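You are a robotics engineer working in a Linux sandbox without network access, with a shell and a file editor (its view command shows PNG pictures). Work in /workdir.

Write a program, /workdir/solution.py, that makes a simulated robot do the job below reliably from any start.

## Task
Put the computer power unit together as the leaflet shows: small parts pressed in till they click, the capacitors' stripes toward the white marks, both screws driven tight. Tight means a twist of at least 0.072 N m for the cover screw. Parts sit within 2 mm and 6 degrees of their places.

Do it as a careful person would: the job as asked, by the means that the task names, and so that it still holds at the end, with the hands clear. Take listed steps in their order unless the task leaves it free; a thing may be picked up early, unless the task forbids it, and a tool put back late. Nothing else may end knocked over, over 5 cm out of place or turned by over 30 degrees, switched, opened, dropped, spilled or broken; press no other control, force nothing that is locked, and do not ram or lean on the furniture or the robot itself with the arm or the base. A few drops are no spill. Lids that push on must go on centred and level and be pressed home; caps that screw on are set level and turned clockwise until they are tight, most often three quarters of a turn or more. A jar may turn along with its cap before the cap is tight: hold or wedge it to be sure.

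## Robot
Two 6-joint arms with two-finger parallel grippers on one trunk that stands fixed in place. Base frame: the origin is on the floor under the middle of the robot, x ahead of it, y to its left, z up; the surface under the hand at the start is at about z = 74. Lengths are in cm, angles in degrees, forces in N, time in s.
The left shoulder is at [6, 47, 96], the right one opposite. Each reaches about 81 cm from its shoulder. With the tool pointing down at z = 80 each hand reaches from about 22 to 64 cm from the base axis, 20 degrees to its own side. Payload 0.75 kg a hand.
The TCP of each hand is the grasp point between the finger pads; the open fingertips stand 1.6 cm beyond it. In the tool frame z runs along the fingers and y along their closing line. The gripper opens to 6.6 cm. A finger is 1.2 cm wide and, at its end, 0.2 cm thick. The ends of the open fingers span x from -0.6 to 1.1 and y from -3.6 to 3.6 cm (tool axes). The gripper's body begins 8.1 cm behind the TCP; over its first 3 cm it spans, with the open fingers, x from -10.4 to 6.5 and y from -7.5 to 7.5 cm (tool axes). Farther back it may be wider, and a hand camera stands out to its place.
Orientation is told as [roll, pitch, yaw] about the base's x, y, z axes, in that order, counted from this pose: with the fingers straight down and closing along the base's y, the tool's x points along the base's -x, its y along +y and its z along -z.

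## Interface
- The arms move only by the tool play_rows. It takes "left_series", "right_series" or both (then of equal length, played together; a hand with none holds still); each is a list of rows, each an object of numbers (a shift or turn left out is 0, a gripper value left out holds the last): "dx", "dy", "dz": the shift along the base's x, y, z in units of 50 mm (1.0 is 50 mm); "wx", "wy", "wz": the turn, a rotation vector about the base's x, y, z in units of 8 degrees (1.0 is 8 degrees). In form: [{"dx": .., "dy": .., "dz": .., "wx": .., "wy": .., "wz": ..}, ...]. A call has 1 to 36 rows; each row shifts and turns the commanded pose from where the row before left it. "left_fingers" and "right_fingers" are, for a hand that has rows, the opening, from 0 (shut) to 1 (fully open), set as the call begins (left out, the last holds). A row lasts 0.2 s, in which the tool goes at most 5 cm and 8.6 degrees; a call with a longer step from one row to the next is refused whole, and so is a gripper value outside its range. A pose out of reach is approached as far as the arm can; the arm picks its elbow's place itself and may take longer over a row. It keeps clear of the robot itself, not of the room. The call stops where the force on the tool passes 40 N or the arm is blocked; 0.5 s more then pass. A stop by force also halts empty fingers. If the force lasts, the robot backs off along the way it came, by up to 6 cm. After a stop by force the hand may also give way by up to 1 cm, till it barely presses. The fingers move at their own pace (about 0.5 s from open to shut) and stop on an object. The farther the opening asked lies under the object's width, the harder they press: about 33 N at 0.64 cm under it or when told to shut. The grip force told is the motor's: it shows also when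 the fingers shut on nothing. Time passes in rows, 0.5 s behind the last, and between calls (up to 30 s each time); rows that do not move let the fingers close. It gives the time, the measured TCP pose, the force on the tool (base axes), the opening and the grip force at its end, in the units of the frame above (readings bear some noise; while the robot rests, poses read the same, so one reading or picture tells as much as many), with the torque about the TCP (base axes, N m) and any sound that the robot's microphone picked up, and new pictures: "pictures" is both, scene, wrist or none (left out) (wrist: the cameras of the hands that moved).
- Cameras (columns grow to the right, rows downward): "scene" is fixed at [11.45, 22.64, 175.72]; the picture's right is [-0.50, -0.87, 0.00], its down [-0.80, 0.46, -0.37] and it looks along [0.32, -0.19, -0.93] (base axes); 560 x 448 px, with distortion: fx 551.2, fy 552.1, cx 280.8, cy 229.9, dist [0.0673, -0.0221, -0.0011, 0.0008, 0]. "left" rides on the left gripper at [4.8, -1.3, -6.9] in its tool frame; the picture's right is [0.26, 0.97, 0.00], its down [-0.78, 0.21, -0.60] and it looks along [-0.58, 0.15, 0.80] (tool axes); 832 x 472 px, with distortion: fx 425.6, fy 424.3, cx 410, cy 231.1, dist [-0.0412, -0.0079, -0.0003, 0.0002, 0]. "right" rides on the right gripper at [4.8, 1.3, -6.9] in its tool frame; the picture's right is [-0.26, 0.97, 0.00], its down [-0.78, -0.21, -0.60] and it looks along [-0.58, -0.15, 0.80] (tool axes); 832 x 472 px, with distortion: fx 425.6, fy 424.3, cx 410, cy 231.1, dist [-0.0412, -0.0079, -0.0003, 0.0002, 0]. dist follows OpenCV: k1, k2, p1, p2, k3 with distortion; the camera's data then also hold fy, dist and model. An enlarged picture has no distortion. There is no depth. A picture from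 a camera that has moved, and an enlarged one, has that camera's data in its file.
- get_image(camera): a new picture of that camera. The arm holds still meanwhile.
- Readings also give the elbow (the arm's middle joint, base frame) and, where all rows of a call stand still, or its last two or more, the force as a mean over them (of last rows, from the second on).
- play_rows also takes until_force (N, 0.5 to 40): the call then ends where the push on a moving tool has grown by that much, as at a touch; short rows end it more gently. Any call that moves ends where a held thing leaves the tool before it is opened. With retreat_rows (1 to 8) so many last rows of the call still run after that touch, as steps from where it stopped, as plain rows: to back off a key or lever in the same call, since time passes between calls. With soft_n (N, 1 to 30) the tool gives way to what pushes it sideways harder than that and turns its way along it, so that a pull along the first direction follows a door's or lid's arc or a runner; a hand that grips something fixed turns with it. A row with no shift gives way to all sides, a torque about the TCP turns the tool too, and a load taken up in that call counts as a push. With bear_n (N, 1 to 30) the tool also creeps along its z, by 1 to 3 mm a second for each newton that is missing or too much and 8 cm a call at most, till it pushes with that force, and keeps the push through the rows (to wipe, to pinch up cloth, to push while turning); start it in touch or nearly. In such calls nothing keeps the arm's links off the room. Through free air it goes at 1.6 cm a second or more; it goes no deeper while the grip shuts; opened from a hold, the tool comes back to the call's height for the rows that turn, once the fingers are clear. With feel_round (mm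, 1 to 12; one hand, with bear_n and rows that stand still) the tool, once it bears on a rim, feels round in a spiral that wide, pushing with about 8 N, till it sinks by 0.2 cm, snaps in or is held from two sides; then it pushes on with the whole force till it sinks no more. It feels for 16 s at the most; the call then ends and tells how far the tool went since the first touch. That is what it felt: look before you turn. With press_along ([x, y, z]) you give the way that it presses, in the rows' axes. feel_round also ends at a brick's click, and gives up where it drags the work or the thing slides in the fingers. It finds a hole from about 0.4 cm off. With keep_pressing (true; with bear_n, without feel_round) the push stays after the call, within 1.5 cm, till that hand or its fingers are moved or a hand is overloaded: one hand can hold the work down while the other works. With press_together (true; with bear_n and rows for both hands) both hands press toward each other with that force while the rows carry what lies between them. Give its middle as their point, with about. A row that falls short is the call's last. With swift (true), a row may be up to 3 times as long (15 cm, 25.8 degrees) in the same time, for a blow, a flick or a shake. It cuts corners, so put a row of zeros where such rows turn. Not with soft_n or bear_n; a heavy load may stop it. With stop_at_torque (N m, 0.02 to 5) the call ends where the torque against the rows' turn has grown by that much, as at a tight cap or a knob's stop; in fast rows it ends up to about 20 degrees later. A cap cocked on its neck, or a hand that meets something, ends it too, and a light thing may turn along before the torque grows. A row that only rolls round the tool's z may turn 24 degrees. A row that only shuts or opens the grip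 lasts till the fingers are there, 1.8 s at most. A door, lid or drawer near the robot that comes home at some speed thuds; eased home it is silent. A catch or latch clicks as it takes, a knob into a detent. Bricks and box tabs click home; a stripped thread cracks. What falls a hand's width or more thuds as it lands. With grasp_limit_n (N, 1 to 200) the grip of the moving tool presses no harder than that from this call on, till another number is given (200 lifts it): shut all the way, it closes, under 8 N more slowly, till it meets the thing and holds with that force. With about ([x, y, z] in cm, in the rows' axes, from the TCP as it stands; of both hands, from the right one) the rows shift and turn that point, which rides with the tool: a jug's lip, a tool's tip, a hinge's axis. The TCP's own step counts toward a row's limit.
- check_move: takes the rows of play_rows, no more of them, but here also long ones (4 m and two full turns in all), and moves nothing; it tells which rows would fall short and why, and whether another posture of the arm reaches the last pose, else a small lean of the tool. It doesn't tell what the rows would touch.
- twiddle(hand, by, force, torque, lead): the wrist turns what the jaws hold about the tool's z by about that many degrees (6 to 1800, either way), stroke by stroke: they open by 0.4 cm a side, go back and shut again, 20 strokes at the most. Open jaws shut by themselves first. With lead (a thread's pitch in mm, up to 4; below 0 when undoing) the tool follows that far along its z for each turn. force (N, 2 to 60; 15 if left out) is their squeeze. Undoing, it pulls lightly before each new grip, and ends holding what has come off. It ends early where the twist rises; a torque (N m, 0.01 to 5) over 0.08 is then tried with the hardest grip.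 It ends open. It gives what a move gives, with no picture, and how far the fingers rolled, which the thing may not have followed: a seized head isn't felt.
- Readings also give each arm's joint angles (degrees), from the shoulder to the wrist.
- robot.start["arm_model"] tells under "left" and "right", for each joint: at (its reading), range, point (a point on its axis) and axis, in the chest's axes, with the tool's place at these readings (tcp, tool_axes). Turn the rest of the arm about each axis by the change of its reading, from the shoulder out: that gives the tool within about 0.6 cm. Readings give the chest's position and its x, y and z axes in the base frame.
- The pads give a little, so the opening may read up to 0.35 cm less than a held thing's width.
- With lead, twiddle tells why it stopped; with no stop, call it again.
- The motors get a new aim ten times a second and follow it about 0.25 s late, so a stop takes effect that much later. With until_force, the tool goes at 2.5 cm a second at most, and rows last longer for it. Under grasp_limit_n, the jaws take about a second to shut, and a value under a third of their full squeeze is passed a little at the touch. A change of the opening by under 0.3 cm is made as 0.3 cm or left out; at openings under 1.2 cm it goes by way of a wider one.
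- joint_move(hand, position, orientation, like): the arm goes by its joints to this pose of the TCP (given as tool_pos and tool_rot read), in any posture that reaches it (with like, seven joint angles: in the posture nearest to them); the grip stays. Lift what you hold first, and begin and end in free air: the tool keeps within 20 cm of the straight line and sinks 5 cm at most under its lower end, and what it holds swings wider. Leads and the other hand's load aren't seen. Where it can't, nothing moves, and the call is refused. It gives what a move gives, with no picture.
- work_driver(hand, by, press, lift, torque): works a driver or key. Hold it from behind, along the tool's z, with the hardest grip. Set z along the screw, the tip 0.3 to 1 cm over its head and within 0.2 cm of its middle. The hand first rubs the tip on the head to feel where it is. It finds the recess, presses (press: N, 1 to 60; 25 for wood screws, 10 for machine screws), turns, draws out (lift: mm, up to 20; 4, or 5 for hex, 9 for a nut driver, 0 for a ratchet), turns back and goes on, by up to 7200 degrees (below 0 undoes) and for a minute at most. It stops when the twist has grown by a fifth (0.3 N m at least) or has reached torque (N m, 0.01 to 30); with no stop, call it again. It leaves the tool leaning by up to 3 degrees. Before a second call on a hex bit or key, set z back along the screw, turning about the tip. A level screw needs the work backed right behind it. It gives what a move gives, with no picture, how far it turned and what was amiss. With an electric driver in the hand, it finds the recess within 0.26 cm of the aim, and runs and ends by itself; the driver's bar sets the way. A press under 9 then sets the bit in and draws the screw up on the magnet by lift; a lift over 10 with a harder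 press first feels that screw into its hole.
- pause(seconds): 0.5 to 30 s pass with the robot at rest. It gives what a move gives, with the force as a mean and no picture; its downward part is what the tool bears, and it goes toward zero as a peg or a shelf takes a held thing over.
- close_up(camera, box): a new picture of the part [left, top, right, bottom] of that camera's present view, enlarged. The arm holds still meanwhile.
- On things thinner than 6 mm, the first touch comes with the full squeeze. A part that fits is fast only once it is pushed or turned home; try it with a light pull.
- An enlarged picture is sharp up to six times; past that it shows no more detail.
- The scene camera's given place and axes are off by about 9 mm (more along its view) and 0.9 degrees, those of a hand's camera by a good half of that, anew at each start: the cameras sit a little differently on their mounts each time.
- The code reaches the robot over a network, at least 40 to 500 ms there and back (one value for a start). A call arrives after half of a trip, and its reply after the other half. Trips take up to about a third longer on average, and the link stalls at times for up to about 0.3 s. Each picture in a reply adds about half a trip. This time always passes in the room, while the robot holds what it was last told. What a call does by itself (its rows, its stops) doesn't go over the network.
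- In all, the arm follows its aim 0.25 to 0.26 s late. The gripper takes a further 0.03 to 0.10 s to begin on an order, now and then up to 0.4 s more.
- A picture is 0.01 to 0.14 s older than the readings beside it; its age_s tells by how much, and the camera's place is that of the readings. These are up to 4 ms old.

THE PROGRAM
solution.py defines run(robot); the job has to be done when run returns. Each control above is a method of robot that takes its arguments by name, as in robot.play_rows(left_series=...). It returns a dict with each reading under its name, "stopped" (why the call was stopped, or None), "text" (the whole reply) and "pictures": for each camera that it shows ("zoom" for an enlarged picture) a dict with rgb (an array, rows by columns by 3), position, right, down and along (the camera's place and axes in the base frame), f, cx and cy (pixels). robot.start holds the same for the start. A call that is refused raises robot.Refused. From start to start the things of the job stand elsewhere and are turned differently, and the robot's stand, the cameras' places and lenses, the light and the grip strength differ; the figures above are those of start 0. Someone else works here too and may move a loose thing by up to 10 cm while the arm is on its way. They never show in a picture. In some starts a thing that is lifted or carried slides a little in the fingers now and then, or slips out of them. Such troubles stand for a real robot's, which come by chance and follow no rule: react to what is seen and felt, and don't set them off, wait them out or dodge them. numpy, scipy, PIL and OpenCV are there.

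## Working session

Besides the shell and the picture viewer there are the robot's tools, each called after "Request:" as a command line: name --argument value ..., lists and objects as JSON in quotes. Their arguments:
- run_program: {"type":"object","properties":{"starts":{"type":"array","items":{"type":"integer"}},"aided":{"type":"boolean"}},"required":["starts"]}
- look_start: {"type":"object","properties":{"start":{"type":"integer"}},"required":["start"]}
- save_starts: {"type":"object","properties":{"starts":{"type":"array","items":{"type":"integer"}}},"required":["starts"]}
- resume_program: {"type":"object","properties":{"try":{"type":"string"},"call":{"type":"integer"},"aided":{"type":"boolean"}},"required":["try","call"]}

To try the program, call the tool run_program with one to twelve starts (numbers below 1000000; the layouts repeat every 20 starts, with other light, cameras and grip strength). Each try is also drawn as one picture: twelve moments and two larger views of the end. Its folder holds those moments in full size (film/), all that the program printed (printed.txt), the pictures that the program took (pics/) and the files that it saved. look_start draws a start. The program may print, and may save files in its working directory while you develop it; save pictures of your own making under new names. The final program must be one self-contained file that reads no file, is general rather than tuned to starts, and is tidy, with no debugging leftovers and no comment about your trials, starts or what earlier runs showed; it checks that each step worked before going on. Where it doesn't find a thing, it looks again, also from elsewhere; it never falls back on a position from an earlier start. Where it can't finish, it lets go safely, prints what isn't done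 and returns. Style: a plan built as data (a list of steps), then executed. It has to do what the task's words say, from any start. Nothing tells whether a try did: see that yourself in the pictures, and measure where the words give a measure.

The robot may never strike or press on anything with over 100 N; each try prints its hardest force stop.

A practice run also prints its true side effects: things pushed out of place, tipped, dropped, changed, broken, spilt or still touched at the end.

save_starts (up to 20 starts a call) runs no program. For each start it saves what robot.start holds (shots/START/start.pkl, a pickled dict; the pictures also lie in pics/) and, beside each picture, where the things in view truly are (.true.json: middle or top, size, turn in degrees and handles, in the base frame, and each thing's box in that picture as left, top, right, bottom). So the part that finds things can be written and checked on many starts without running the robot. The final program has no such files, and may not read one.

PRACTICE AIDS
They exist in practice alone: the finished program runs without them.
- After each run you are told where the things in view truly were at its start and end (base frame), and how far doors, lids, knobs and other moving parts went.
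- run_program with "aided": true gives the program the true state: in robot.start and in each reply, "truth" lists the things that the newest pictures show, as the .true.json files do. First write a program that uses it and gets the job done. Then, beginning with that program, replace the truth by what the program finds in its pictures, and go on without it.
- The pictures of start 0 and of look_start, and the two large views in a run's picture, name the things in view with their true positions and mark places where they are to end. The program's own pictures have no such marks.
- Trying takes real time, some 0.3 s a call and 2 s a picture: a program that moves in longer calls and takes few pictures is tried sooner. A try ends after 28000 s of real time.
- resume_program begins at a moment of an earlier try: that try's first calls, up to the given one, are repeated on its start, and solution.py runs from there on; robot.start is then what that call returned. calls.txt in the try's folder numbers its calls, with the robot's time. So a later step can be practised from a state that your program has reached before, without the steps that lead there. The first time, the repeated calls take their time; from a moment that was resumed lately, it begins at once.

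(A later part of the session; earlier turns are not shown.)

```bash
cd /workdir && cat src/k_handling.py
```

```text
# ---------------------------------------------------------------- handling

# A part rides on parent at one of the seats. Its foot gets there by way of the gates, which are shifts from the seat.
# It is held up at the height rim if it misses its way in, and sinks below the height inside if it finds it.
# It is let go at the height drop, and pressed with up to force: at its top by the fingertips where the grip does not
# do, or else rocked in. One that does not snap sits right within its slack, sideways and upwards.
# One that is watched is seen from the side by the other hand's camera as it goes in.
Fitting = namedtuple('Fitting', 'parent seats rim inside gates drop force top snaps slack watched',
                     defaults=((), 0.0, 0, None, False, (0.35, 0.45), False))
CARD_HOLDER = Fitting('world', [HELD_READY['card'][0]], rim=1.6, inside=0.9, drop=0.2)
FINGER_FRICTION = 30
# Where the way in is felt for: along the camera's line of sight, which is least sure, and across it.
PROBES = 0.16 * np.array([(0, 0), (0, 0), (1, 0), (-1, 0), (0, 1), (0, -1), (2, 0), (-2, 0), (1, 1), (-1, -1), (1, -1), (-1, 1)])


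def gates_of(fitting):
    return np.array([*fitting.gates, (0, 0, fitting.rim + 0.45)])


def miss_of(name, seat, place):
    """How far a part is from a seat; a big one counts as high as its tilt lifts its edge."""
    miss, kind = gap(seat, place), kind_of(name)
    return miss[:3] + is_big(kind) * 0.7 * MESHES[kind].radius * math.radians(norm(miss[3:5])) * Z


def is_home(scene, name, seat):
    """Whether a small part is seen to be right down in a seat on the supply board."""
    miss = gap(scene.pose_of('board') @ seat, scene.pose_of(name))
    return bool(norm(miss[:2]) < 0.3 and miss[2] < 0.2 and norm(miss[3:]) < 5)


class Hold:
    """A part in a hand, from taking it up to letting it go."""

    def __init__(self, scene, arm, name, grasp):
        self.scene, self.arm, self.name, self.grasp = scene, arm, name, grasp
        self.rest, self.pinch = scene.pose_of(name), carry(inverse(grasp.tool), grasp.point)

    def in_hand(self):
        return self.scene.beliefs[self.name].mean

    def tool_for(self, place, shift=(0, 0, 0)):
        """The pose of the hand that brings the part to a place."""
        return shifted(place, shift) @ inverse(self.in_hand())

    def as_held(self):
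        """The grasp as it has turned out."""
        return self.grasp._replace(tool=inverse(self.in_hand()), span=self.arm.gape())

    def grips(self):
        """Whether the fingers stand as far apart as they do round the part."""
        return max(self.grasp.width - 0.45, 0.08) < self.arm.opening < self.grasp.span + 0.25

    def doubt(self, in_hand, scale):
        """How far the part may have slid between the fingers, mostly up or down, and turned about where they pinch it."""
        to_origin, slide = lever(in_hand[:3, 3] - self.pinch), np.r_[0.09 * self.arm.tool()[2, :3] * (1, 0, 1), 0, 0, 0]
        return scale**2 * to_origin @ (spread_of(0.02, 0.03, 0.02, 0.7, 3.0, 0.7) + np.outer(slide, slide)) @ to_origin.T

    def widest_opening(self, tool):
        """How far the fingers can open round the part without touching what stands next to it."""
        terrain, least = self.scene.terrain(self.arm), min(self.grasp.span + 2 * LEAST_PLAY, FULL_OPENING)
        for opening in np.arange(roomy_opening(self.grasp), least, -0.2):
            outline = hand_outline(opening)
            if terrain.clearance(tool[None], outline - np.outer(outline[:, 3] == 0, (0, 0, 0.16, 0)), 1)[0] > 0:
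                return opening
        return least

    def see(self, around=(), wide=False, shift=0.7):
        """Look at the part together with what lies around its goal, allowing that it has shifted so much in the hand."""
        scene, arm, name = self.scene, self.arm, self.name
        if not self.grips():
            raise Trouble(f'the {name} has slipped')
        scene.loosen(name, self.doubt(self.in_hand(), shift))
        around = np.vstack([scene.outline_of(name, 0.5), *around])
        return scene.look(arm, around, wide, name, 0.55 if shift < 1 else 1.0).support(name)[0]

    def grip(self):
        """Close the fingers on the part where it rests."""
        scene, arm, name, grasp, pinch = self.scene, self.arm, self.name, self.grasp, self.pinch

        def goal(height):
            return shifted(scene.pose_of(name) @ grasp.tool, height * Z)

        opening = self.widest_opening(goal(0))
        travel(scene, arm, goal(3.5), opening)
        see_resting(scene, arm, name)
        glide(arm, goal(1.4))
        trim(arm, goal(1.1), pinch, 0.15, 0.45)
        see_resting(scene, arm, name, False)
        trim(arm, goal(-tip_error(arm, goal(0), pinch)[2]), pinch, 0.08)
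        trim(arm, goal(0), pinch, 0.1, 0.12)
        arm.set_opening(0.0, 5)
        if not self.grips():
            arm.set_opening(opening, 4)
            glide(arm, goal(3.5))
            scene.lose_track(name)
            raise Trouble(f'the fingers did not close on the {name}')
        before = inverse(arm.tool()) @ scene.pose_of(name)
        squared = 1.0 if arm.opening < grasp.width + 0.15 else 0.4
        rotation = turn(squared * np.degrees(np.cross(before[:3, :3] @ grasp.axis, Y))) @ before[:3, :3]
        in_hand = pose(carry(before, grasp.point) * (1, 0, 1) - rotation @ grasp.point, rotation)
        doubt = self.doubt(in_hand, 0.7) + spread_of(0.05, 0, 0.05, 0, 0, 0)
        scene.beliefs[name] = Belief(name, arm.side, in_hand, doubt * (1 + 4 * (grasp.span - grasp.width))**2)
        scene.hold, scene.taken_from[name] = self, self.rest

    def pick(self):
        """Take the part and lift it clear of its place; tells whether it is seen to sit in the fingers as meant."""
        self.grip()
        if not glide(self.arm, shifted(self.arm.tool(), 3.0 * Z)):
            raise Trouble(f'the {self.name} does not come up')
        return self.see() > 0.42 and norm(self.slide()[:3]) < 0.6

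    def let_go(self, parent):
        """Open the fingers where the part now rests, and raise them clear of it."""
        self.scene.put(self.name, parent, self.scene.pose_of(self.name), (0.1, 0.1, 0.1, 2, 2, 2))
        self.scene.hold = None
        self.arm.set_opening(self.widest_opening(self.arm.tool()), 4)
        glide(self.arm, shifted(self.arm.tool(), 3.0 * Z))

    def set_down(self, place):
        """Rest the part on the bench."""
        scene, arm, name, pinch = self.scene, self.arm, self.name, self.pinch
        travel(scene, arm, self.tool_for(place, 2.0 * Z))
        self.see(wide=True)
        glide(arm, self.tool_for(place, 0.7 * Z))
        trim(arm, self.tool_for(place, 0.5 * Z), pinch, 0.3, 0.3)
        inch(arm, tip_error(arm, self.tool_for(place, -0.15 * Z), pinch) * (0, 0, 1, 1, 1, 1), pinch, True, 4, touching=True)
        self.let_go('world')
        scene.put(name, 'world', shifted(place, (scene.pose_of(name) - place)[:3, 3] * (1, 1, 0)), resting_doubt(kind_of(name)))
        see_resting(scene, arm, name)

    def slide(self):
        """How far the fingers are from where they were to be on the part."""
        return gap(self.grasp.tool @ pose(self.pinch), self.as_held().tool @ pose(self.pinch))

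    def has_slid(self, place):
        """Whether the part sits so askew in the fingers that the hand has no room to bring it to a place."""
        if norm(self.slide()[:3]) < 0.25 and norm(self.slide()[3:]) < 6:
            return False
        return np.isinf(grasp_costs(self.arm, self.scene.terrain(self.arm), place[None], [self.as_held()], 1.0)[0, 0])

    def is_stuck(self):
        """Try the part with a light pull: whether the supply board comes along with it."""
        scene, arm, name = self.scene, self.arm, self.name

        def height():
            self.see([scene.outline_of(name, 3.0)], shift=0.2)
            return (inverse(scene.pose_of('board')) @ scene.pose_of(name))[2, 3]

        before, start, beliefs = height(), arm.tool(), dict(scene.beliefs)
        trim(arm, shifted(start, 0.45 * Z), self.pinch, 0.25, 0.1)
        scene.loosen('board', spread_of(0.05, 0.05, 0.3, 2, 2, 0.3))
        risen = height() - before
        scene.beliefs = beliefs
        touch_down(arm, start, self.pinch)
        return risen < 0.18

    def rock_in(self, seat):
        """Press a part that hangs up at one end with a slant, first towards its low end, till it is fast or comes free."""
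        scene, arm, name = self.scene, self.arm, self.name
        for force in (25, 30, 30):
            self.see([scene.outline_of(name, 1.5)], shift=3.0)
            along = unit(np.cross(arm.tool()[:3, 1], Z))
            for sign in np.copysign(1, along @ scene.pose_of(name)[:3, 2]) * np.array([1, -1]):
                press(arm, self.pinch, force, sign * along)
            if arm.clicked or not self.is_stuck():
                return
            arm.clicked = is_home(scene, name, seat)
            if arm.clicked:
                return

    def insert(self, seat, fitting):
        """Take the part through its gates, feel for its way in, press it and let go."""
        scene, arm, name = self.scene, self.arm, self.name

        def place():
            return scene.pose_of(fitting.parent) @ seat

        def goal(shift):
            return self.tool_for(place(), shift)

        def is_seen(wide=False, shift=0.7):
            around = [scene.outline_of(name, 2.5 if fitting.watched else 1.5, place())]
            return self.see(around, wide, shift) > 0.5 or is_big(kind_of(name)) or self.see(around, True, 3.0) > 0.42

        def check(wide=False):
            if not is_seen(wide):
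                raise Trouble(f'the {name} has turned in the fingers')

        def foot():
            return self.in_hand()[:3, 3]

        def miss():
            return miss_of(name, place(), scene.pose_of(name))

        def is_inside(shift):
            if not arm.clicked:
                is_seen(shift=shift)
            return arm.clicked or norm((miss() - aim)[:2]) < fitting.slack[0] and miss()[2] < inside

        gates, aim, inside = gates_of(fitting), np.zeros(3), fitting.inside
        travel(scene, arm, goal(gates[0] + 1.5 * Z))
        check(True)
        if fitting.watched:
            call_helper(scene, arm, goal(fitting.rim * Z), place()[:3, 3] + fitting.rim * Z)
            check()
        ray = unit(scene.pose_of(name)[:3, 3] - (arm.tool() @ arm.mount)[:3, 3])
        for probe in np.c_[PROBES, np.zeros(len(PROBES))] @ turn(heading(ray) * Z).T:
            if self.has_slid(shifted(place(), fitting.drop * Z)):
                raise Trouble(f'the {name} has slid in the fingers')
            for gate in gates + aim + probe:
                glide(arm, goal(gate))
                trim(arm, goal(gate), foot(), 0.15)
                check()
                trim(arm, goal(gate), foot(), 0.05, 0.25)
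            guided = fitting.rim - fitting.drop > 2 and touch_down(arm, goal((fitting.rim - 0.7) * Z), foot())
            if guided:
                glide(arm, goal((fitting.drop + 0.7) * Z), 0.3)
            touch_down(arm, goal((fitting.drop - 0.25) * Z), foot())
            if guided and miss()[2] < inside or is_inside(0.7):
                if fitting.drop:
                    inch(arm, np.r_[0.08 * Z, 0, 0, 0], self.pinch, True)
                    break
                press(arm, self.pinch, min(fitting.force, FINGER_FRICTION))
                if fitting.snaps and not fitting.top and not arm.clicked:
                    self.rock_in(seat)
                if arm.clicked or not fitting.snaps or fitting.top and is_inside(3.0):
                    break
            elif abs(miss()[2] - fitting.rim) < 0.45 and not scene.helpers:
                # The part stands on the rim. What its height is seen wrong by tells the error along the line of sight.
                aim = np.clip((miss()[2] - fitting.rim) * np.r_[ray[:2] * ray[2] / (ray[2]**2 + 0.04), 1], -0.35, 0.35)
                inside = max(inside, miss()[2] - (fitting.rim - fitting.inside) / 2 - 0.04)
            gates, inside = gates[-1:], max(inside, min(inside + 0.03, fitting.inside + 0.15))
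            glide(arm, shifted(arm.tool(), max(gates[0, 2] + aim[2] - miss()[2], 0.5) * Z))
        else:
            raise Trouble(f'the {name} does not go in')
        self.let_go(fitting.parent)
        scene.put(name, fitting.parent, place(), (0.1, 0.1, 0.1 + 0.15 * fitting.drop, 1, 1, 1))

    def has_lost(self):
        """Whether the part has slipped out of the fingers."""
        self.arm.set_opening(0.0)
        if self.arm.opening < 0.08:
            self.scene.hold = None
        return self.scene.hold is None

    def put_aside(self, spared=()):
        """Put the part where it is easily taken again, away from the spots to be spared, or note that it has slipped out."""
        scene, arm, name = self.scene, self.arm, self.name
        if self.has_lost():
            scene.forget(name)
            scene.dropped.add(name)
            return
        self.grasp = self.as_held()._replace(width=arm.gape())
        if name == 'card' and is_upright(self.rest):
            self.insert(CARD_HOLDER.seats[0], CARD_HOLDER)
            return
        if name == 'board' and not spared:
            self.set_down(HELD_READY['board'][0])
            return
        ground = scene.terrain(arm, added=[(ELBOW_ROOM, pose(spot)) for spot in spared])
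        places = staging_places(kind_of(name), ground, steady_rests(kind_of(name), self.rest) or [np.eye(4)])
        costs = np.min([grasp_costs(arm, scene.terrain(arm), pose(height * Z) @ places, [self.grasp], 3.0)[:, 0] + 10 * height
                        for height in (0.4, 0.8, 1.3)], 0)
        costs += 0.03 * np.linalg.norm(places[:, :3, 3] - arm.tool()[:3, 3], axis=1)
        best = np.argsort(costs)[:24]
        costs = costs[best] + np.minimum(handiness(scene, name, places[best]), 10)
        for place in places[best[np.argsort(costs)[:np.isfinite(costs).sum()]]]:
            if arm.may_reach(arm.joints_for(self.tool_for(place))):
                with shunning(arm, self.tool_for(place)):
                    self.set_down(place)
                return
        raise Trouble(f'there is no place to put the {name} down')

    def abandon(self):
        """Lower the part onto whatever is under it, and let go."""
        scene, arm = self.scene, self.arm
        points = np.vstack([carry(scene.pose_of(self.name), MESHES[kind_of(self.name)].points),
                            carry(arm.tool(), hand_outline(arm.opening)[:, :3])])
        glide(arm, shifted(arm.tool(), -max(scene.terrain(arm).room(points, 0).min(), 0) * Z))
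        self.let_go('world')


def push_home(scene, name, spot, force):
    """Press on a spot of a part with shut fingertips; returns the arm that did."""
    place, parent = scene.beliefs[name].mean, scene.beliefs[name].parent
    arms, tools = list(scene.arms.values()), poses_with(FINGERTIP, carry(scene.pose_of(name), spot) + 0.3 * Z)
    leans = np.degrees(np.arccos(-tools[:, 2, 2]))
    costs = [stance_costs(arm, scene.terrain(arm), tools, 0.0, 3.0) + (leans / 25)**2 for arm in arms]
    side, best = np.unravel_index(np.argmin(costs), np.shape(costs))
    if np.isinf(costs[side][best]):
        raise Trouble(f'no fingertip reaches the top of the {name}')

    def goal(height):
        top = carry(scene.pose_of(name), spot)
        top[2] = max(top[2], carry(scene.pose_of(parent) @ place, spot)[2])
        return poses_with(FINGERTIP, top + height * Z)[best]

    arm = arms[side]
    travel(scene, arm, goal(2.0), 2.5)
    see_resting(scene, arm, name)
    arm.set_opening(0.0)
    glide(arm, goal(0.9))
    trim(arm, goal(0.7), FINGERTIP, 0.12, 0.3)
    touch_down(arm, goal(-0.7), FINGERTIP)
    press(arm, FINGERTIP, force)
    glide(arm, goal(3.0))
    arm.set_opening(3.0)
    return arm


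def free_seats(scene, name, fitting):
    """The seats that no other part of the kind has taken."""
    taken = [belief.mean for other, belief in scene.beliefs.items()
             if other != name and kind_of(other) == kind_of(name) and belief.parent == fitting.parent]
    return np.array([seat for seat in fitting.seats if all(norm((seat - place)[:2, 3]) > 1 for place in taken)])


def nearest_seat(scene, name, fitting):
    """The place in the world of the seat that a part is closest to."""
    places = scene.pose_of(fitting.parent) @ np.array(fitting.seats)
    return min(places, key=lambda place: norm(gap(place, scene.pose_of(name)) * (9, 9, 9, 1, 1, 1)))


def is_seated(scene, name, fitting):
    """Whether a part is believed to be in one of its seats."""
    seat, place = nearest_seat(scene, name, fitting), scene.pose_of(name)
    miss = miss_of(name, seat, place)
    return norm(miss[:2]) < fitting.slack[0] and miss[2] < fitting.slack[1] and norm(gap(seat, place)[3:]) < 15


def sits_right(scene, arm, name, fitting):
    """Whether a hand that is over a part sees it in one of its seats, if need be from a second place."""
    scene.loosen(name, NUDGED)
    share = scene.look(arm, scene.outline_of(name, 2.0), True, name).support(name)[0]
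    if share < 0.52 or not is_seated(scene, name, fitting):
        slants = [Z + 0.7 * way for way in (X, -X, Y, -Y)]
        see_resting(scene, go_and_see(scene, scene.arms.values(), top_of(scene, name), 20, slants) or arm, name)
    return is_seated(scene, name, fitting)


def is_fast(scene, name, move, seat):
    """Whether a part whose click was not heard is home all the same, and holds against a light pull."""
    hold = Hold(scene, move.arm, name, move.grasp)
    hold.grip()
    fast = hold.is_stuck() and is_home(scene, name, seat)
    hold.let_go('board')
    return fast


def persist(scene, attempt, *arguments):
    """Repeat an attempt till it tells that it is done; after a setback, empty the hand and start over."""
    setbacks = []
    for count in range(20):
        try:
            if scene.hold and count:
                scene.hold.put_aside()
            if attempt(scene, *arguments):
                return
        except Trouble as trouble:
            print(f'Setback: {trouble}.')
            scene.loosen('case', spread_of(0.1, 0.1, 0, 0, 0, 0.7))
            setbacks.append(str(trouble))
            if setbacks.count(str(trouble)) > 3:
                raise
    raise Trouble('it takes too many moves')


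def hands_empty(scene):
    return scene.hold is None


def take_up(scene, name, move):
    hold = Hold(scene, move.arm, name, move.grasp)
    with shunning(move.arm, hold.rest @ move.grasp.tool):
        hold.pick()
    return hold


@contextlib.contextmanager
def shunning(arm, tool):
    """If what is done here goes wrong, other poses of the hand are preferred from now on."""
    try:
        yield
    except Trouble:
        arm.failed_poses.append(tool)
        raise


def free_up(scene, names):
    """Take up a part that would be hard to get at once the unit is shut; tells whether none is left that can be."""
    for name in names:
        if name not in scene.beliefs:
            find(scene, name)
        if handiness(scene, name, [scene.pose_of(name)])[0] > CRAMPED:
            find(scene, name)
            move = plan_fetch(scene, name)
            if move:
                take_up(scene, name, move)
                return False
    return True


def make_room(scene, name):
    """Move a loose part away that keeps the hands from this one."""
    def distance(other):
        return norm((top_of(scene, other) - here[:3, 3])[:2]) - MESHES[kind_of(other)].radius

    here = scene.pose_of(name)
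    grasps = grasps_of(kind_of(name), here) + grasps_of(kind_of(name), here, True)
    loose = [other for other in PARTS if other != name and other in scene.beliefs and scene.beliefs[other].parent == 'world']
    for other in sorted(loose, key=distance)[:3]:
        move = np.isfinite(costs_for_both(scene, here[None], grasps, without=[other])).any() and plan_fetch(scene, other)
        if move:
            take_up(scene, other, move).put_aside([here[:3, 3]])
            return
    raise Trouble(f'no hand can take the {name}')


def move_on(scene, name, fitting):
    """Move a part to its seat, or to the bench where one grasp cannot do it; tells whether it is seated."""
    goals = pose(fitting.drop * Z) @ scene.pose_of(fitting.parent) @ free_seats(scene, name, fitting)
    move = plan_move(scene, name, goals, gates_of(fitting)[0][2] + 1.5 - fitting.drop)
    if not move:
        move = plan_fetch(scene, name)
        if move:
            take_up(scene, name, move)
        else:
            make_room(scene, name)
        return False
    seat = inverse(scene.pose_of(fitting.parent)) @ shifted(move.target, -fitting.drop * Z)
    hold, arm = take_up(scene, name, move), move.arm
    for other in scene.arms.values():
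        other.clicked = False
    with shunning(arm, move.target @ move.grasp.tool):
        if not move.final:
            hold.set_down(move.target)
            return False
        hold.insert(seat, fitting)
    if fitting.top and not arm.clicked:
        arm = push_home(scene, name, fitting.top, fitting.force)
    if fitting.snaps and not arm.clicked and not is_fast(scene, name, move, seat):
        raise Trouble(f'the {name} has not clicked')
    if not fitting.snaps and not sits_right(scene, arm, name, fitting):
        raise Trouble(f'the {name} does not sit right')
    return True


def install(scene, name, fitting):
    """Find a part and bring it a move closer to its seat; tells whether it is seated."""
    find(scene, name)
    if kind_of(name) in ('fan', 'capacitor'):
        examine(scene, name)
    if (fitting.snaps or not is_seated(scene, name, fitting)) and not move_on(scene, name, fitting):
        return False
    tilt = 2 / MESHES[kind_of(name)].radius
    scene.put(name, fitting.parent, nearest_seat(scene, name, fitting), (0.05, 0.05, 0.03, tilt, tilt, tilt))
    return True
```

```bash
cd /workdir && cat src/m_plan.py src/i_grasp.py; ps aux | grep slid | head -3; cat dev/slid.py
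```

```text
# ---------------------------------------------------------------- the plan


def spun(position, count):
    """Seats at one position, turned in so many even steps."""
    return [pose(position, turn(360 * k / count * Z)) for k in range(count)]


SCREWS = ['screw 1', 'screw 2']
SCREW_SEATS = [seat for sign in (1, -1) for seat in spun((sign * SCREW_HOLE[0], sign * SCREW_HOLE[1], COVER_TOP - 0.72), 24)]
SCREW_FITTING = Fitting('cover', SCREW_SEATS, rim=0.78, inside=0.22, drop=0.2, slack=(0.55, 0.35), watched=True)
BOARD_GATES = [(0, -0.5, 8.6), (0, -0.5, 6.2), (0, 0.45, 4.8), (0, 0.3, 2.5)]

PLAN = [
    ('look the bench over', get_bearings),
    ('have the screws within reach', persist, free_up, SCREWS),
    ('set the supply board on its pegs', persist, install, 'board',
     Fitting('case', spun(BOARD_SEAT, 1), rim=0.95, inside=0.5, gates=BOARD_GATES, force=15, slack=(0.4, 0.45))),
    ('press in the fuse', persist, install, 'fuse',
     Fitting('board', spun((*FUSE_CLIPS, 1.07), 1), rim=0.65, inside=0.52, force=30, snaps=True)),
    ('press in the choke', persist, install, 'choke',
     Fitting('board', spun((*CHOKE_SOCKET, 0.08), 2), rim=0.55, inside=0.25, force=54, top=(0, 0, 3.31), snaps=True)),
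    ('press in the control card', persist, install, 'card',
     Fitting('board', spun((*CARD_SLOT, 0.15), 1), rim=0.56, inside=0.36, force=42, top=(0, 0, 4.63), snaps=True)),
    ('press in the first capacitor', persist, install, 'capacitor 1',
     Fitting('board', spun((*RINGS[1], 0.08), 1), rim=0.42, inside=0.3, force=42, top=(0, 0, 4.0), snaps=True)),
    ('press in the second capacitor', persist, install, 'capacitor 2',
     Fitting('board', spun((*RINGS[0], 0.08), 1), rim=0.42, inside=0.3, force=42, top=(0, 0, 4.0), snaps=True)),
    ('slide in the fan', persist, install, 'fan',
     Fitting('case', spun((*FAN_SLOT, 0.25), 1), rim=4.8, inside=3.5, gates=[(0, 0.45, 8.7)], drop=1.6, force=20, top=(0, 0, 8.02),
             slack=(0.38, 0.8))),
    ('have the screws within reach still', persist, free_up, SCREWS),
    ('put on the cover', persist, install, 'cover',
     Fitting('case', spun(COVER_SEAT, 2), rim=0.8, inside=0.6, gates=[(0, 0, 8.3)], force=10, slack=(0.45, 0.45))),
    ('set the first screw in its hole and run it down', persist, screw_in, 'screw 1', SCREW_FITTING),
    ('set the second screw in its hole and run it down', persist, screw_in, 'screw 2', SCREW_FITTING),
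    ('drive the first screw tight', tighten, 'screw 1'),
    ('drive the second screw tight', tighten, 'screw 2'),
    ('put the driver back', persist, hands_empty),
]


def abandon_part(scene):
    if scene.hold:
        scene.hold.abandon()


def leave(scene):
    """Get the hands empty and clear of the work."""
    for step, *arguments in [(persist, hands_empty), (abandon_part,)] + [(park, arm) for arm in scene.arms.values()]:
        try:
            step(scene, *arguments)
        except Exception as trouble:
            print(f'Trouble in clearing the hands: {trouble}.')


def carry_out(scene, steps):
    for number, (title, step, *arguments) in enumerate(steps):
        try:
            step(scene, *arguments)
        except Exception as trouble:
            print(f'Could not {title}: {trouble}.')
            print('Not done:', '; '.join(step[0] for step in steps[number:]) + '.')
            break
        print(f'Done: {title}.')
    leave(scene)


def run(robot):
    carry_out(Scene(robot), PLAN)
# ---------------------------------------------------------------- choosing grasps

# The fingers close on point along one of the axes, or turned from it by one of the skews about the way up.
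# Their tips go one of the depths past it, with the pads off centre by one of the slides, and they lean
# about the closing line by up to lean. They need a span between them, and end up a width apart.
# A bulky part blocks the camera's view unless the hand leans so that the camera looks down past it.
Grip = namedtuple('Grip', 'point axes width depths lean slides up skews bulky risk', defaults=((0.0,), Z, (0,), False, 0.0))
Grasp = namedtuple('Grasp', 'tool point axis width span cost')
Move = namedtuple('Move', 'arm grasp target final')

BESIDE_STRIPE = [turn(angle * Z) @ Y for angle in (0, -15, 15, -30, 30, -45, 45)]
GRIPS = {
    'board': [Grip((-0.09, -0.64, 2.9), [X], 2.92, (0.7,), 45)],
    'fuse': [Grip((0, 0, 0), [turn(angle * Y) @ X for angle in (0, -10, 10, -20, 20)], 0.62, (0.45, 0.2), 30)],
    'choke': [Grip((0, 0, 1.95), [X], 2.66, (0.5, 0.25, 0.1), 45), Grip((0, 0, 2.75), [Y], 1.1, (1.05, 0.75, 0.5), 30)],
    'card': [Grip((0, 0, 3.7), [X], 0.52, (0.7, 0.14), 45)],
    'capacitor': [Grip((0, 0, 3.0), BESIDE_STRIPE, 2.14, (0.6, 0.35), 45)],
    'fan': [Grip((0, 0, 7.5), [Y], 2.52, (0.5, 0.25), 45)],
    'cover': [Grip((0, 0, 8.7), [X], 4.25, (0.65, 0.45), 37.5, bulky=True)],
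    'screw': [Grip((0, 0, 1.33), [X], 0.9, (0.3, 0.2), 0, (0.0, -0.3, 0.3))],
}
PAD_MIDDLE, FINGER_END, LEAST_PLAY = 0.3, 1.6, 0.35
FINGERTIP = np.array([PAD_MIDDLE, 0, FINGER_END])
STEEPEST_LEAN, RESTAGING, CRAMPED = 60, 2.5, 5.0
COVER_SEAT = (0, 0, 0.73)


def is_upright(place):
    return place[2, 2] > 0.9


def grips_on(kind, place, rough):
    """The grips on a part. One that lies can also be taken across and along, or roughly so."""
    grips, mesh, up = GRIPS[kind], MESHES[kind], place[2, :3]
    if is_upright(place):
        return grips
    across, along = unit(np.cross(up, Z)), unit(Z - up * up[2])
    points = surface_points(mesh, 2000)[0]
    near = points[np.abs(points[:, 2] - grips[0].point[2]) < 0.8]
    top = grips[0]._replace(axes=[across], width=np.ptp(near @ across), lean=STEEPEST_LEAN, up=up)
    ends = top._replace(point=mesh.middle, axes=[along], width=np.ptp(mesh.points @ along), risk=2.0 * (kind == 'screw'))
    if not rough:
        return [*grips, top, ends]
    spots = [top.point] + [(0, 0, 2.0), (0, 0, 0.9)] * (kind == 'capacitor')
    rolled = [turn(angle * along) @ across for angle in range(-21, 22, 7)]
    return [*(top._replace(point=spot, axes=rolled, depths=(0.35, 0.2, 0.05), skews=range(-40, 41, 8)) for spot in spots),
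            ends._replace(depths=(0.1, -0.05, -0.2), slides=(-0.3, 0.0, 0.3))]


def grasps_of(kind, place, rough=False):
    """Poses of the tool in a part's own axes."""
    grasps = []
    for grip in grips_on(kind, place, rough):
        leans = np.arange(-grip.lean, grip.lean + 1, 7.5)
        for axis, lean, sign, skew in itertools.product(grip.axes, leans, (1, -1), grip.skews):
            side, along = sign * axis, turn(lean * axis) @ unit(axis * (axis @ grip.up) - grip.up)
            rotation = turn(skew * grip.up) @ np.c_[np.cross(side, along), side, along]
            span = grip.width + MESHES[kind].radius * abs(skew) / 72
            for (rank, depth), slide in itertools.product(enumerate(grip.depths), grip.slides):
                tool = pose(grip.point - rotation @ (FINGERTIP + (slide, 0, -depth)), rotation)
                cost = grip.risk + 0.3 * rank + abs(slide) + (skew / 20)**2 + 16 * grip.bulky * max(-rotation[2, 0], 0)
                grasps.append(Grasp(tool, np.array(grip.point), side, grip.width, span, cost))
    return grasps


def grasp_costs(arm, terrain, places, grasps, lift):
    """How awkward each grasp is for a part at each of these places; infinite where it cannot be."""
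    tools = places[:, None] @ np.array([grasp.tool for grasp in grasps])
    leans = np.degrees(np.arccos(np.clip(-tools[..., 2, 2], -1, 1)))
    cost = (leans / 45)**4 + (leans / 60)**2 + (tools[..., 2, 1] / 0.4)**2
    cost[(leans > STEEPEST_LEAN + 5) | (np.abs(tools[..., 2, 1]) > 0.4)] = np.inf
    for tool in arm.failed_poses:
        cost[(np.abs(tools - tool)[..., :3].max((-1, -2)) < 0.1) & (np.abs(tools - tool)[..., 3].max(-1) < 1.5)] += 3
    spans = np.array([grasp.span for grasp in grasps]) + np.zeros(cost.shape)
    for span in np.unique(spans):
        rows, columns = np.nonzero(np.isfinite(cost) & (spans == span))
        for first in range(0, len(rows), 2000):
            mine = rows[first:first + 2000], columns[first:first + 2000]
            cost[mine] += stance_costs(arm, terrain, tools[mine], min(span + 2 * LEAST_PLAY, FULL_OPENING), lift)
    return cost


def stance_costs(arm, terrain, tools, opening, lift):
    """How awkward and how cramped each of a stack of tool poses is, to be held and to be lifted from."""
    joints = arm.joints_for(tools)
    cost = 0.5 * (strain(joints) + strain(arm.joints_for(tools + lift * np.outer(np.r_[Z, 0], (0, 0, 0, 1)))))
    outline = hand_outline(opening)
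    fine = np.flatnonzero(np.isfinite(cost))
    cost[fine[terrain.forearm_clearance(arm, joints[fine]) < 0]] = np.inf
    cramped = np.flatnonzero(np.isfinite(cost))
    for extra, penalty in ((2, 0.3), (1, 1.0), (0, 4.0), (-1, np.inf)):
        raised = outline - np.outer(outline[:, 3] == 0, (0, 0, 0.8 * (MARGINS[max(extra, 0)] - MARGINS[0]), 0))
        cramped = cramped[terrain.clearance(tools[cramped], raised, extra) < 0]
        cost[cramped] += penalty
    return cost


def steady_rests(kind, place):
    """The ways in which a part stays as it is set down: as it lies at a place, or stood up."""
    return [lying(kind, place[:3, :3])] * (not is_upright(place)) + [rest for rest in LOOSE[kind][1] if is_upright(rest)]


def staging_places(kind, terrain, rests):
    """Poses in which a part can be set down on free stretches of the bench."""
    free = cv2.distanceTransform(np.uint8(np.abs(terrain.heights) < 0.05), cv2.DIST_L2, 3) * terrain.CELL
    free, places = np.minimum(cv2.blur(free, (5, 5)), 4.5), []
    points = np.vstack([surface_points(MESHES[kind], 200)[0], MESHES[kind].points])
    while True:
        _, room, _, (column, row) = cv2.minMaxLoc(free)
        if room < 1.8:
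            return np.array(places).reshape(-1, 4, 4)
        cv2.circle(free, (column, row), 55, 0, -1)
        spot = (*(terrain.CORNER + terrain.CELL * np.array([row, column])), 0)
        for place in [pose(spot, turn(yaw * Z)) @ rest for rest in rests for yaw in range(0, 360, 20)]:
            outline = carry(place, points)
            if terrain.grown[(2, *terrain.cells(outline))].max() < 0.8 * MARGINS[2] + 0.05:
                places += [place] * int(kind != 'cover' or past_edge(outline).max() < 0)


def costs_for_both(scene, places, grasps, lift=3.0, **changes):
    """The costs of grasps for the left arm and, in further columns, for the right one."""
    return np.hstack([grasp_costs(arm, scene.terrain(arm, **changes), places, grasps, lift) for arm in scene.arms.values()])


def roomy_opening(grasp):
    """How far the fingers open for a grasp where nothing is in their way."""
    return min(1.3 * grasp.span + 1.3, FULL_OPENING)


def cheapest_move(scene, here, grasps, targets, ways, finals):
    """The cheapest of some ways, by target and grasp, that keeps the arm off the robot's body; None if there is none."""
    for _ in range(150):
        row, column = np.unravel_index(np.argmin(ways), ways.shape)
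        arm, grasp = list(scene.arms.values())[column // len(grasps)], grasps[column % len(grasps)]
        if np.isinf(ways[row, column]):
            break
        if abs(arm.opening - roomy_opening(grasp)) > 0.3:
            arm.set_opening(roomy_opening(grasp))
        if not arm.may_reach(arm.joints_for(here @ grasp.tool)):
            ways[:, column] = np.inf
        elif not arm.may_reach(arm.joints_for(targets[row] @ grasp.tool)):
            ways[row, column] = np.inf
        else:
            return Move(arm, grasp, targets[row], row < finals)
    return None


def plan_move(scene, name, goals, lift):
    """The first move on the cheapest way of a part to one of its goals, set down in between where need be."""
    def onward(place):
        return 0 if is_upright(place) or kind in ('screw', 'card') else np.inf

    kind, here = kind_of(name), scene.pose_of(name)
    grasps = grasps_of(kind, here)
    taking = np.tile([grasp.cost for grasp in grasps], len(SIDES))
    start = costs_for_both(scene, here[None], grasps)[0] + taking
    ends = costs_for_both(scene, goals, grasps, lift, without=[name], added=[(MESHES[kind], goals[0])])
    targets, ways = goals, start + ends + onward(here)
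    if start.min() > CRAMPED and not is_upright(here):
        return None
    if ways.min() > start.min() + ends.min() + RESTAGING:
        places = staging_places(kind, scene.terrain(scene.arms['left'], [name]), steady_rests(kind, here))
        stops = costs_for_both(scene, places, grasps, without=[name])
        stops += 0.01 * np.linalg.norm(places[:, :3, 3] - here[:3, 3], axis=1)[:, None]
        again = stops + taking + RESTAGING
        rest = direct = (again + ends.min(0)).min(1) + [onward(place) for place in places]
        for _ in range(2):
            rest = np.minimum(direct, (again + (stops + rest[:, None]).min(0, initial=np.inf)).min(1))
        targets, ways = np.vstack([goals, places]), np.vstack([ways, start + stops + rest[:, None]])
    return cheapest_move(scene, here, grasps, targets, ways, len(goals))


def plan_fetch(scene, name):
    """The easiest way just to take a part up, if there is one."""
    here = scene.pose_of(name)
    grasps = grasps_of(kind_of(name), here) + grasps_of(kind_of(name), here, True)
    ways = costs_for_both(scene, here[None], grasps) + np.tile([grasp.cost for grasp in grasps], len(SIDES))
    return cheapest_move(scene, here, grasps, [here], ways, 0)


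def handiness(scene, name, places):
    """For each place, the cost of the easiest square grasp on a part there once the unit is shut."""
    shut = [(MESHES['cover'], scene.pose_of('case') @ pose(COVER_SEAT))]
    gone = [name, 'board', 'fan', 'cover']
    return np.array([costs_for_both(scene, place[None], grasps_of(kind_of(name), place), without=gone, added=shut).min()
                     for place in places])
agent    20388  0.0  0.0   7696  3276 ?        S    07:20   0:00 timeout 1500 python3 dev/slid.py fuse|choke|card|capacitor|screw 061* 056* 054* 053*
agent    20478  0.0  0.0   4320  2648 ?        S    07:21   0:00 grep slid
"""slid.py KINDS RUNGLOB... : tests slide hypotheses on the recorded looks at held parts."""
exec(open('/workdir/dev/t.py').read())
import re
PINCH={k:np.array(GRIPS[k][0].point,float) for k in GRIPS}; PINCH['driver']=np.array([0,0,16.3])
for g in sys.argv[2:]:
  for d in sorted(glob.glob('/workdir/runs/'+g)):
    R=loadrec(d.split('/')[-1]); sup={}
    for l in open(d+'/trace.txt'):
        m=re.search(r'look .* (\S+)/(\d+) \(.* ray .* pic (\d+)',l)
        if m: sup[int(m.group(3))]=float(m.group(1))
    seen=0; skip=None
    for n in looks(R):
        held=[k for k,p in n['parents'].items() if p in SIDES]
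        if not held: skip=None; continue
        name=held[0]; s=n['parents'][name]; p=n['pics'][-1]
        if not re.search(sys.argv[1],name) or p not in sup or sup[p]>=0.76 or skip: continue
        H0=inverse(n['before'][s])@n['before'][name]; pinch=carry(H0,PINCH[kind_of(name)]); down=-unit(n['poses'][s][2,:3]*(1,0,1)); out=[]; seen+=1
        for dz in (0.35,0.7):
            H=shifted(H0,dz*down); f=refit(R,n); f.poses[name]=f.poses[s]@H
            to=lever(H[:3,3]-pinch); sl=np.r_[0.15*down,0,0,0]; sp=to@(spread_of(.04,.03,.04,.7,2.5,.7)+np.outer(sl,sl))@to.T
            f.beliefs=[b._replace(mean=H,spread=sp) if b.frame==name else b for b in f.beliefs]
            f.refine(8,4); H1=inverse(f.poses[s])@f.poses[name]; top=pose(PINCH[kind_of(name)]); gg=gap(H0@top,H1@top)
            out.append((f.support(name)[0],gg[:3]@down,gg[4]))
        best=max(out); H1=inverse(n['poses'][s])@n['poses'][name]; gg=gap(H0@top,H1@top)
        if best[0]>sup[p]+0.02 and abs(best[1]-gg[:3]@down)>0.12 or gg[:3]@down>0.25:
            print(d.split('/')[-1],p,name,'w'*(len(n['pics'])>1),'as run %.2f slide %.2f turn %.0f'%(sup[p],gg[:3]@down,gg[4]),' best %.2f slide %.2f turn %.0f'%best,flush=True)
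            if best[0]>sup[p]+0.08: skip=True
    print('  ',d.split('/')[-1],seen,flush=True)
```

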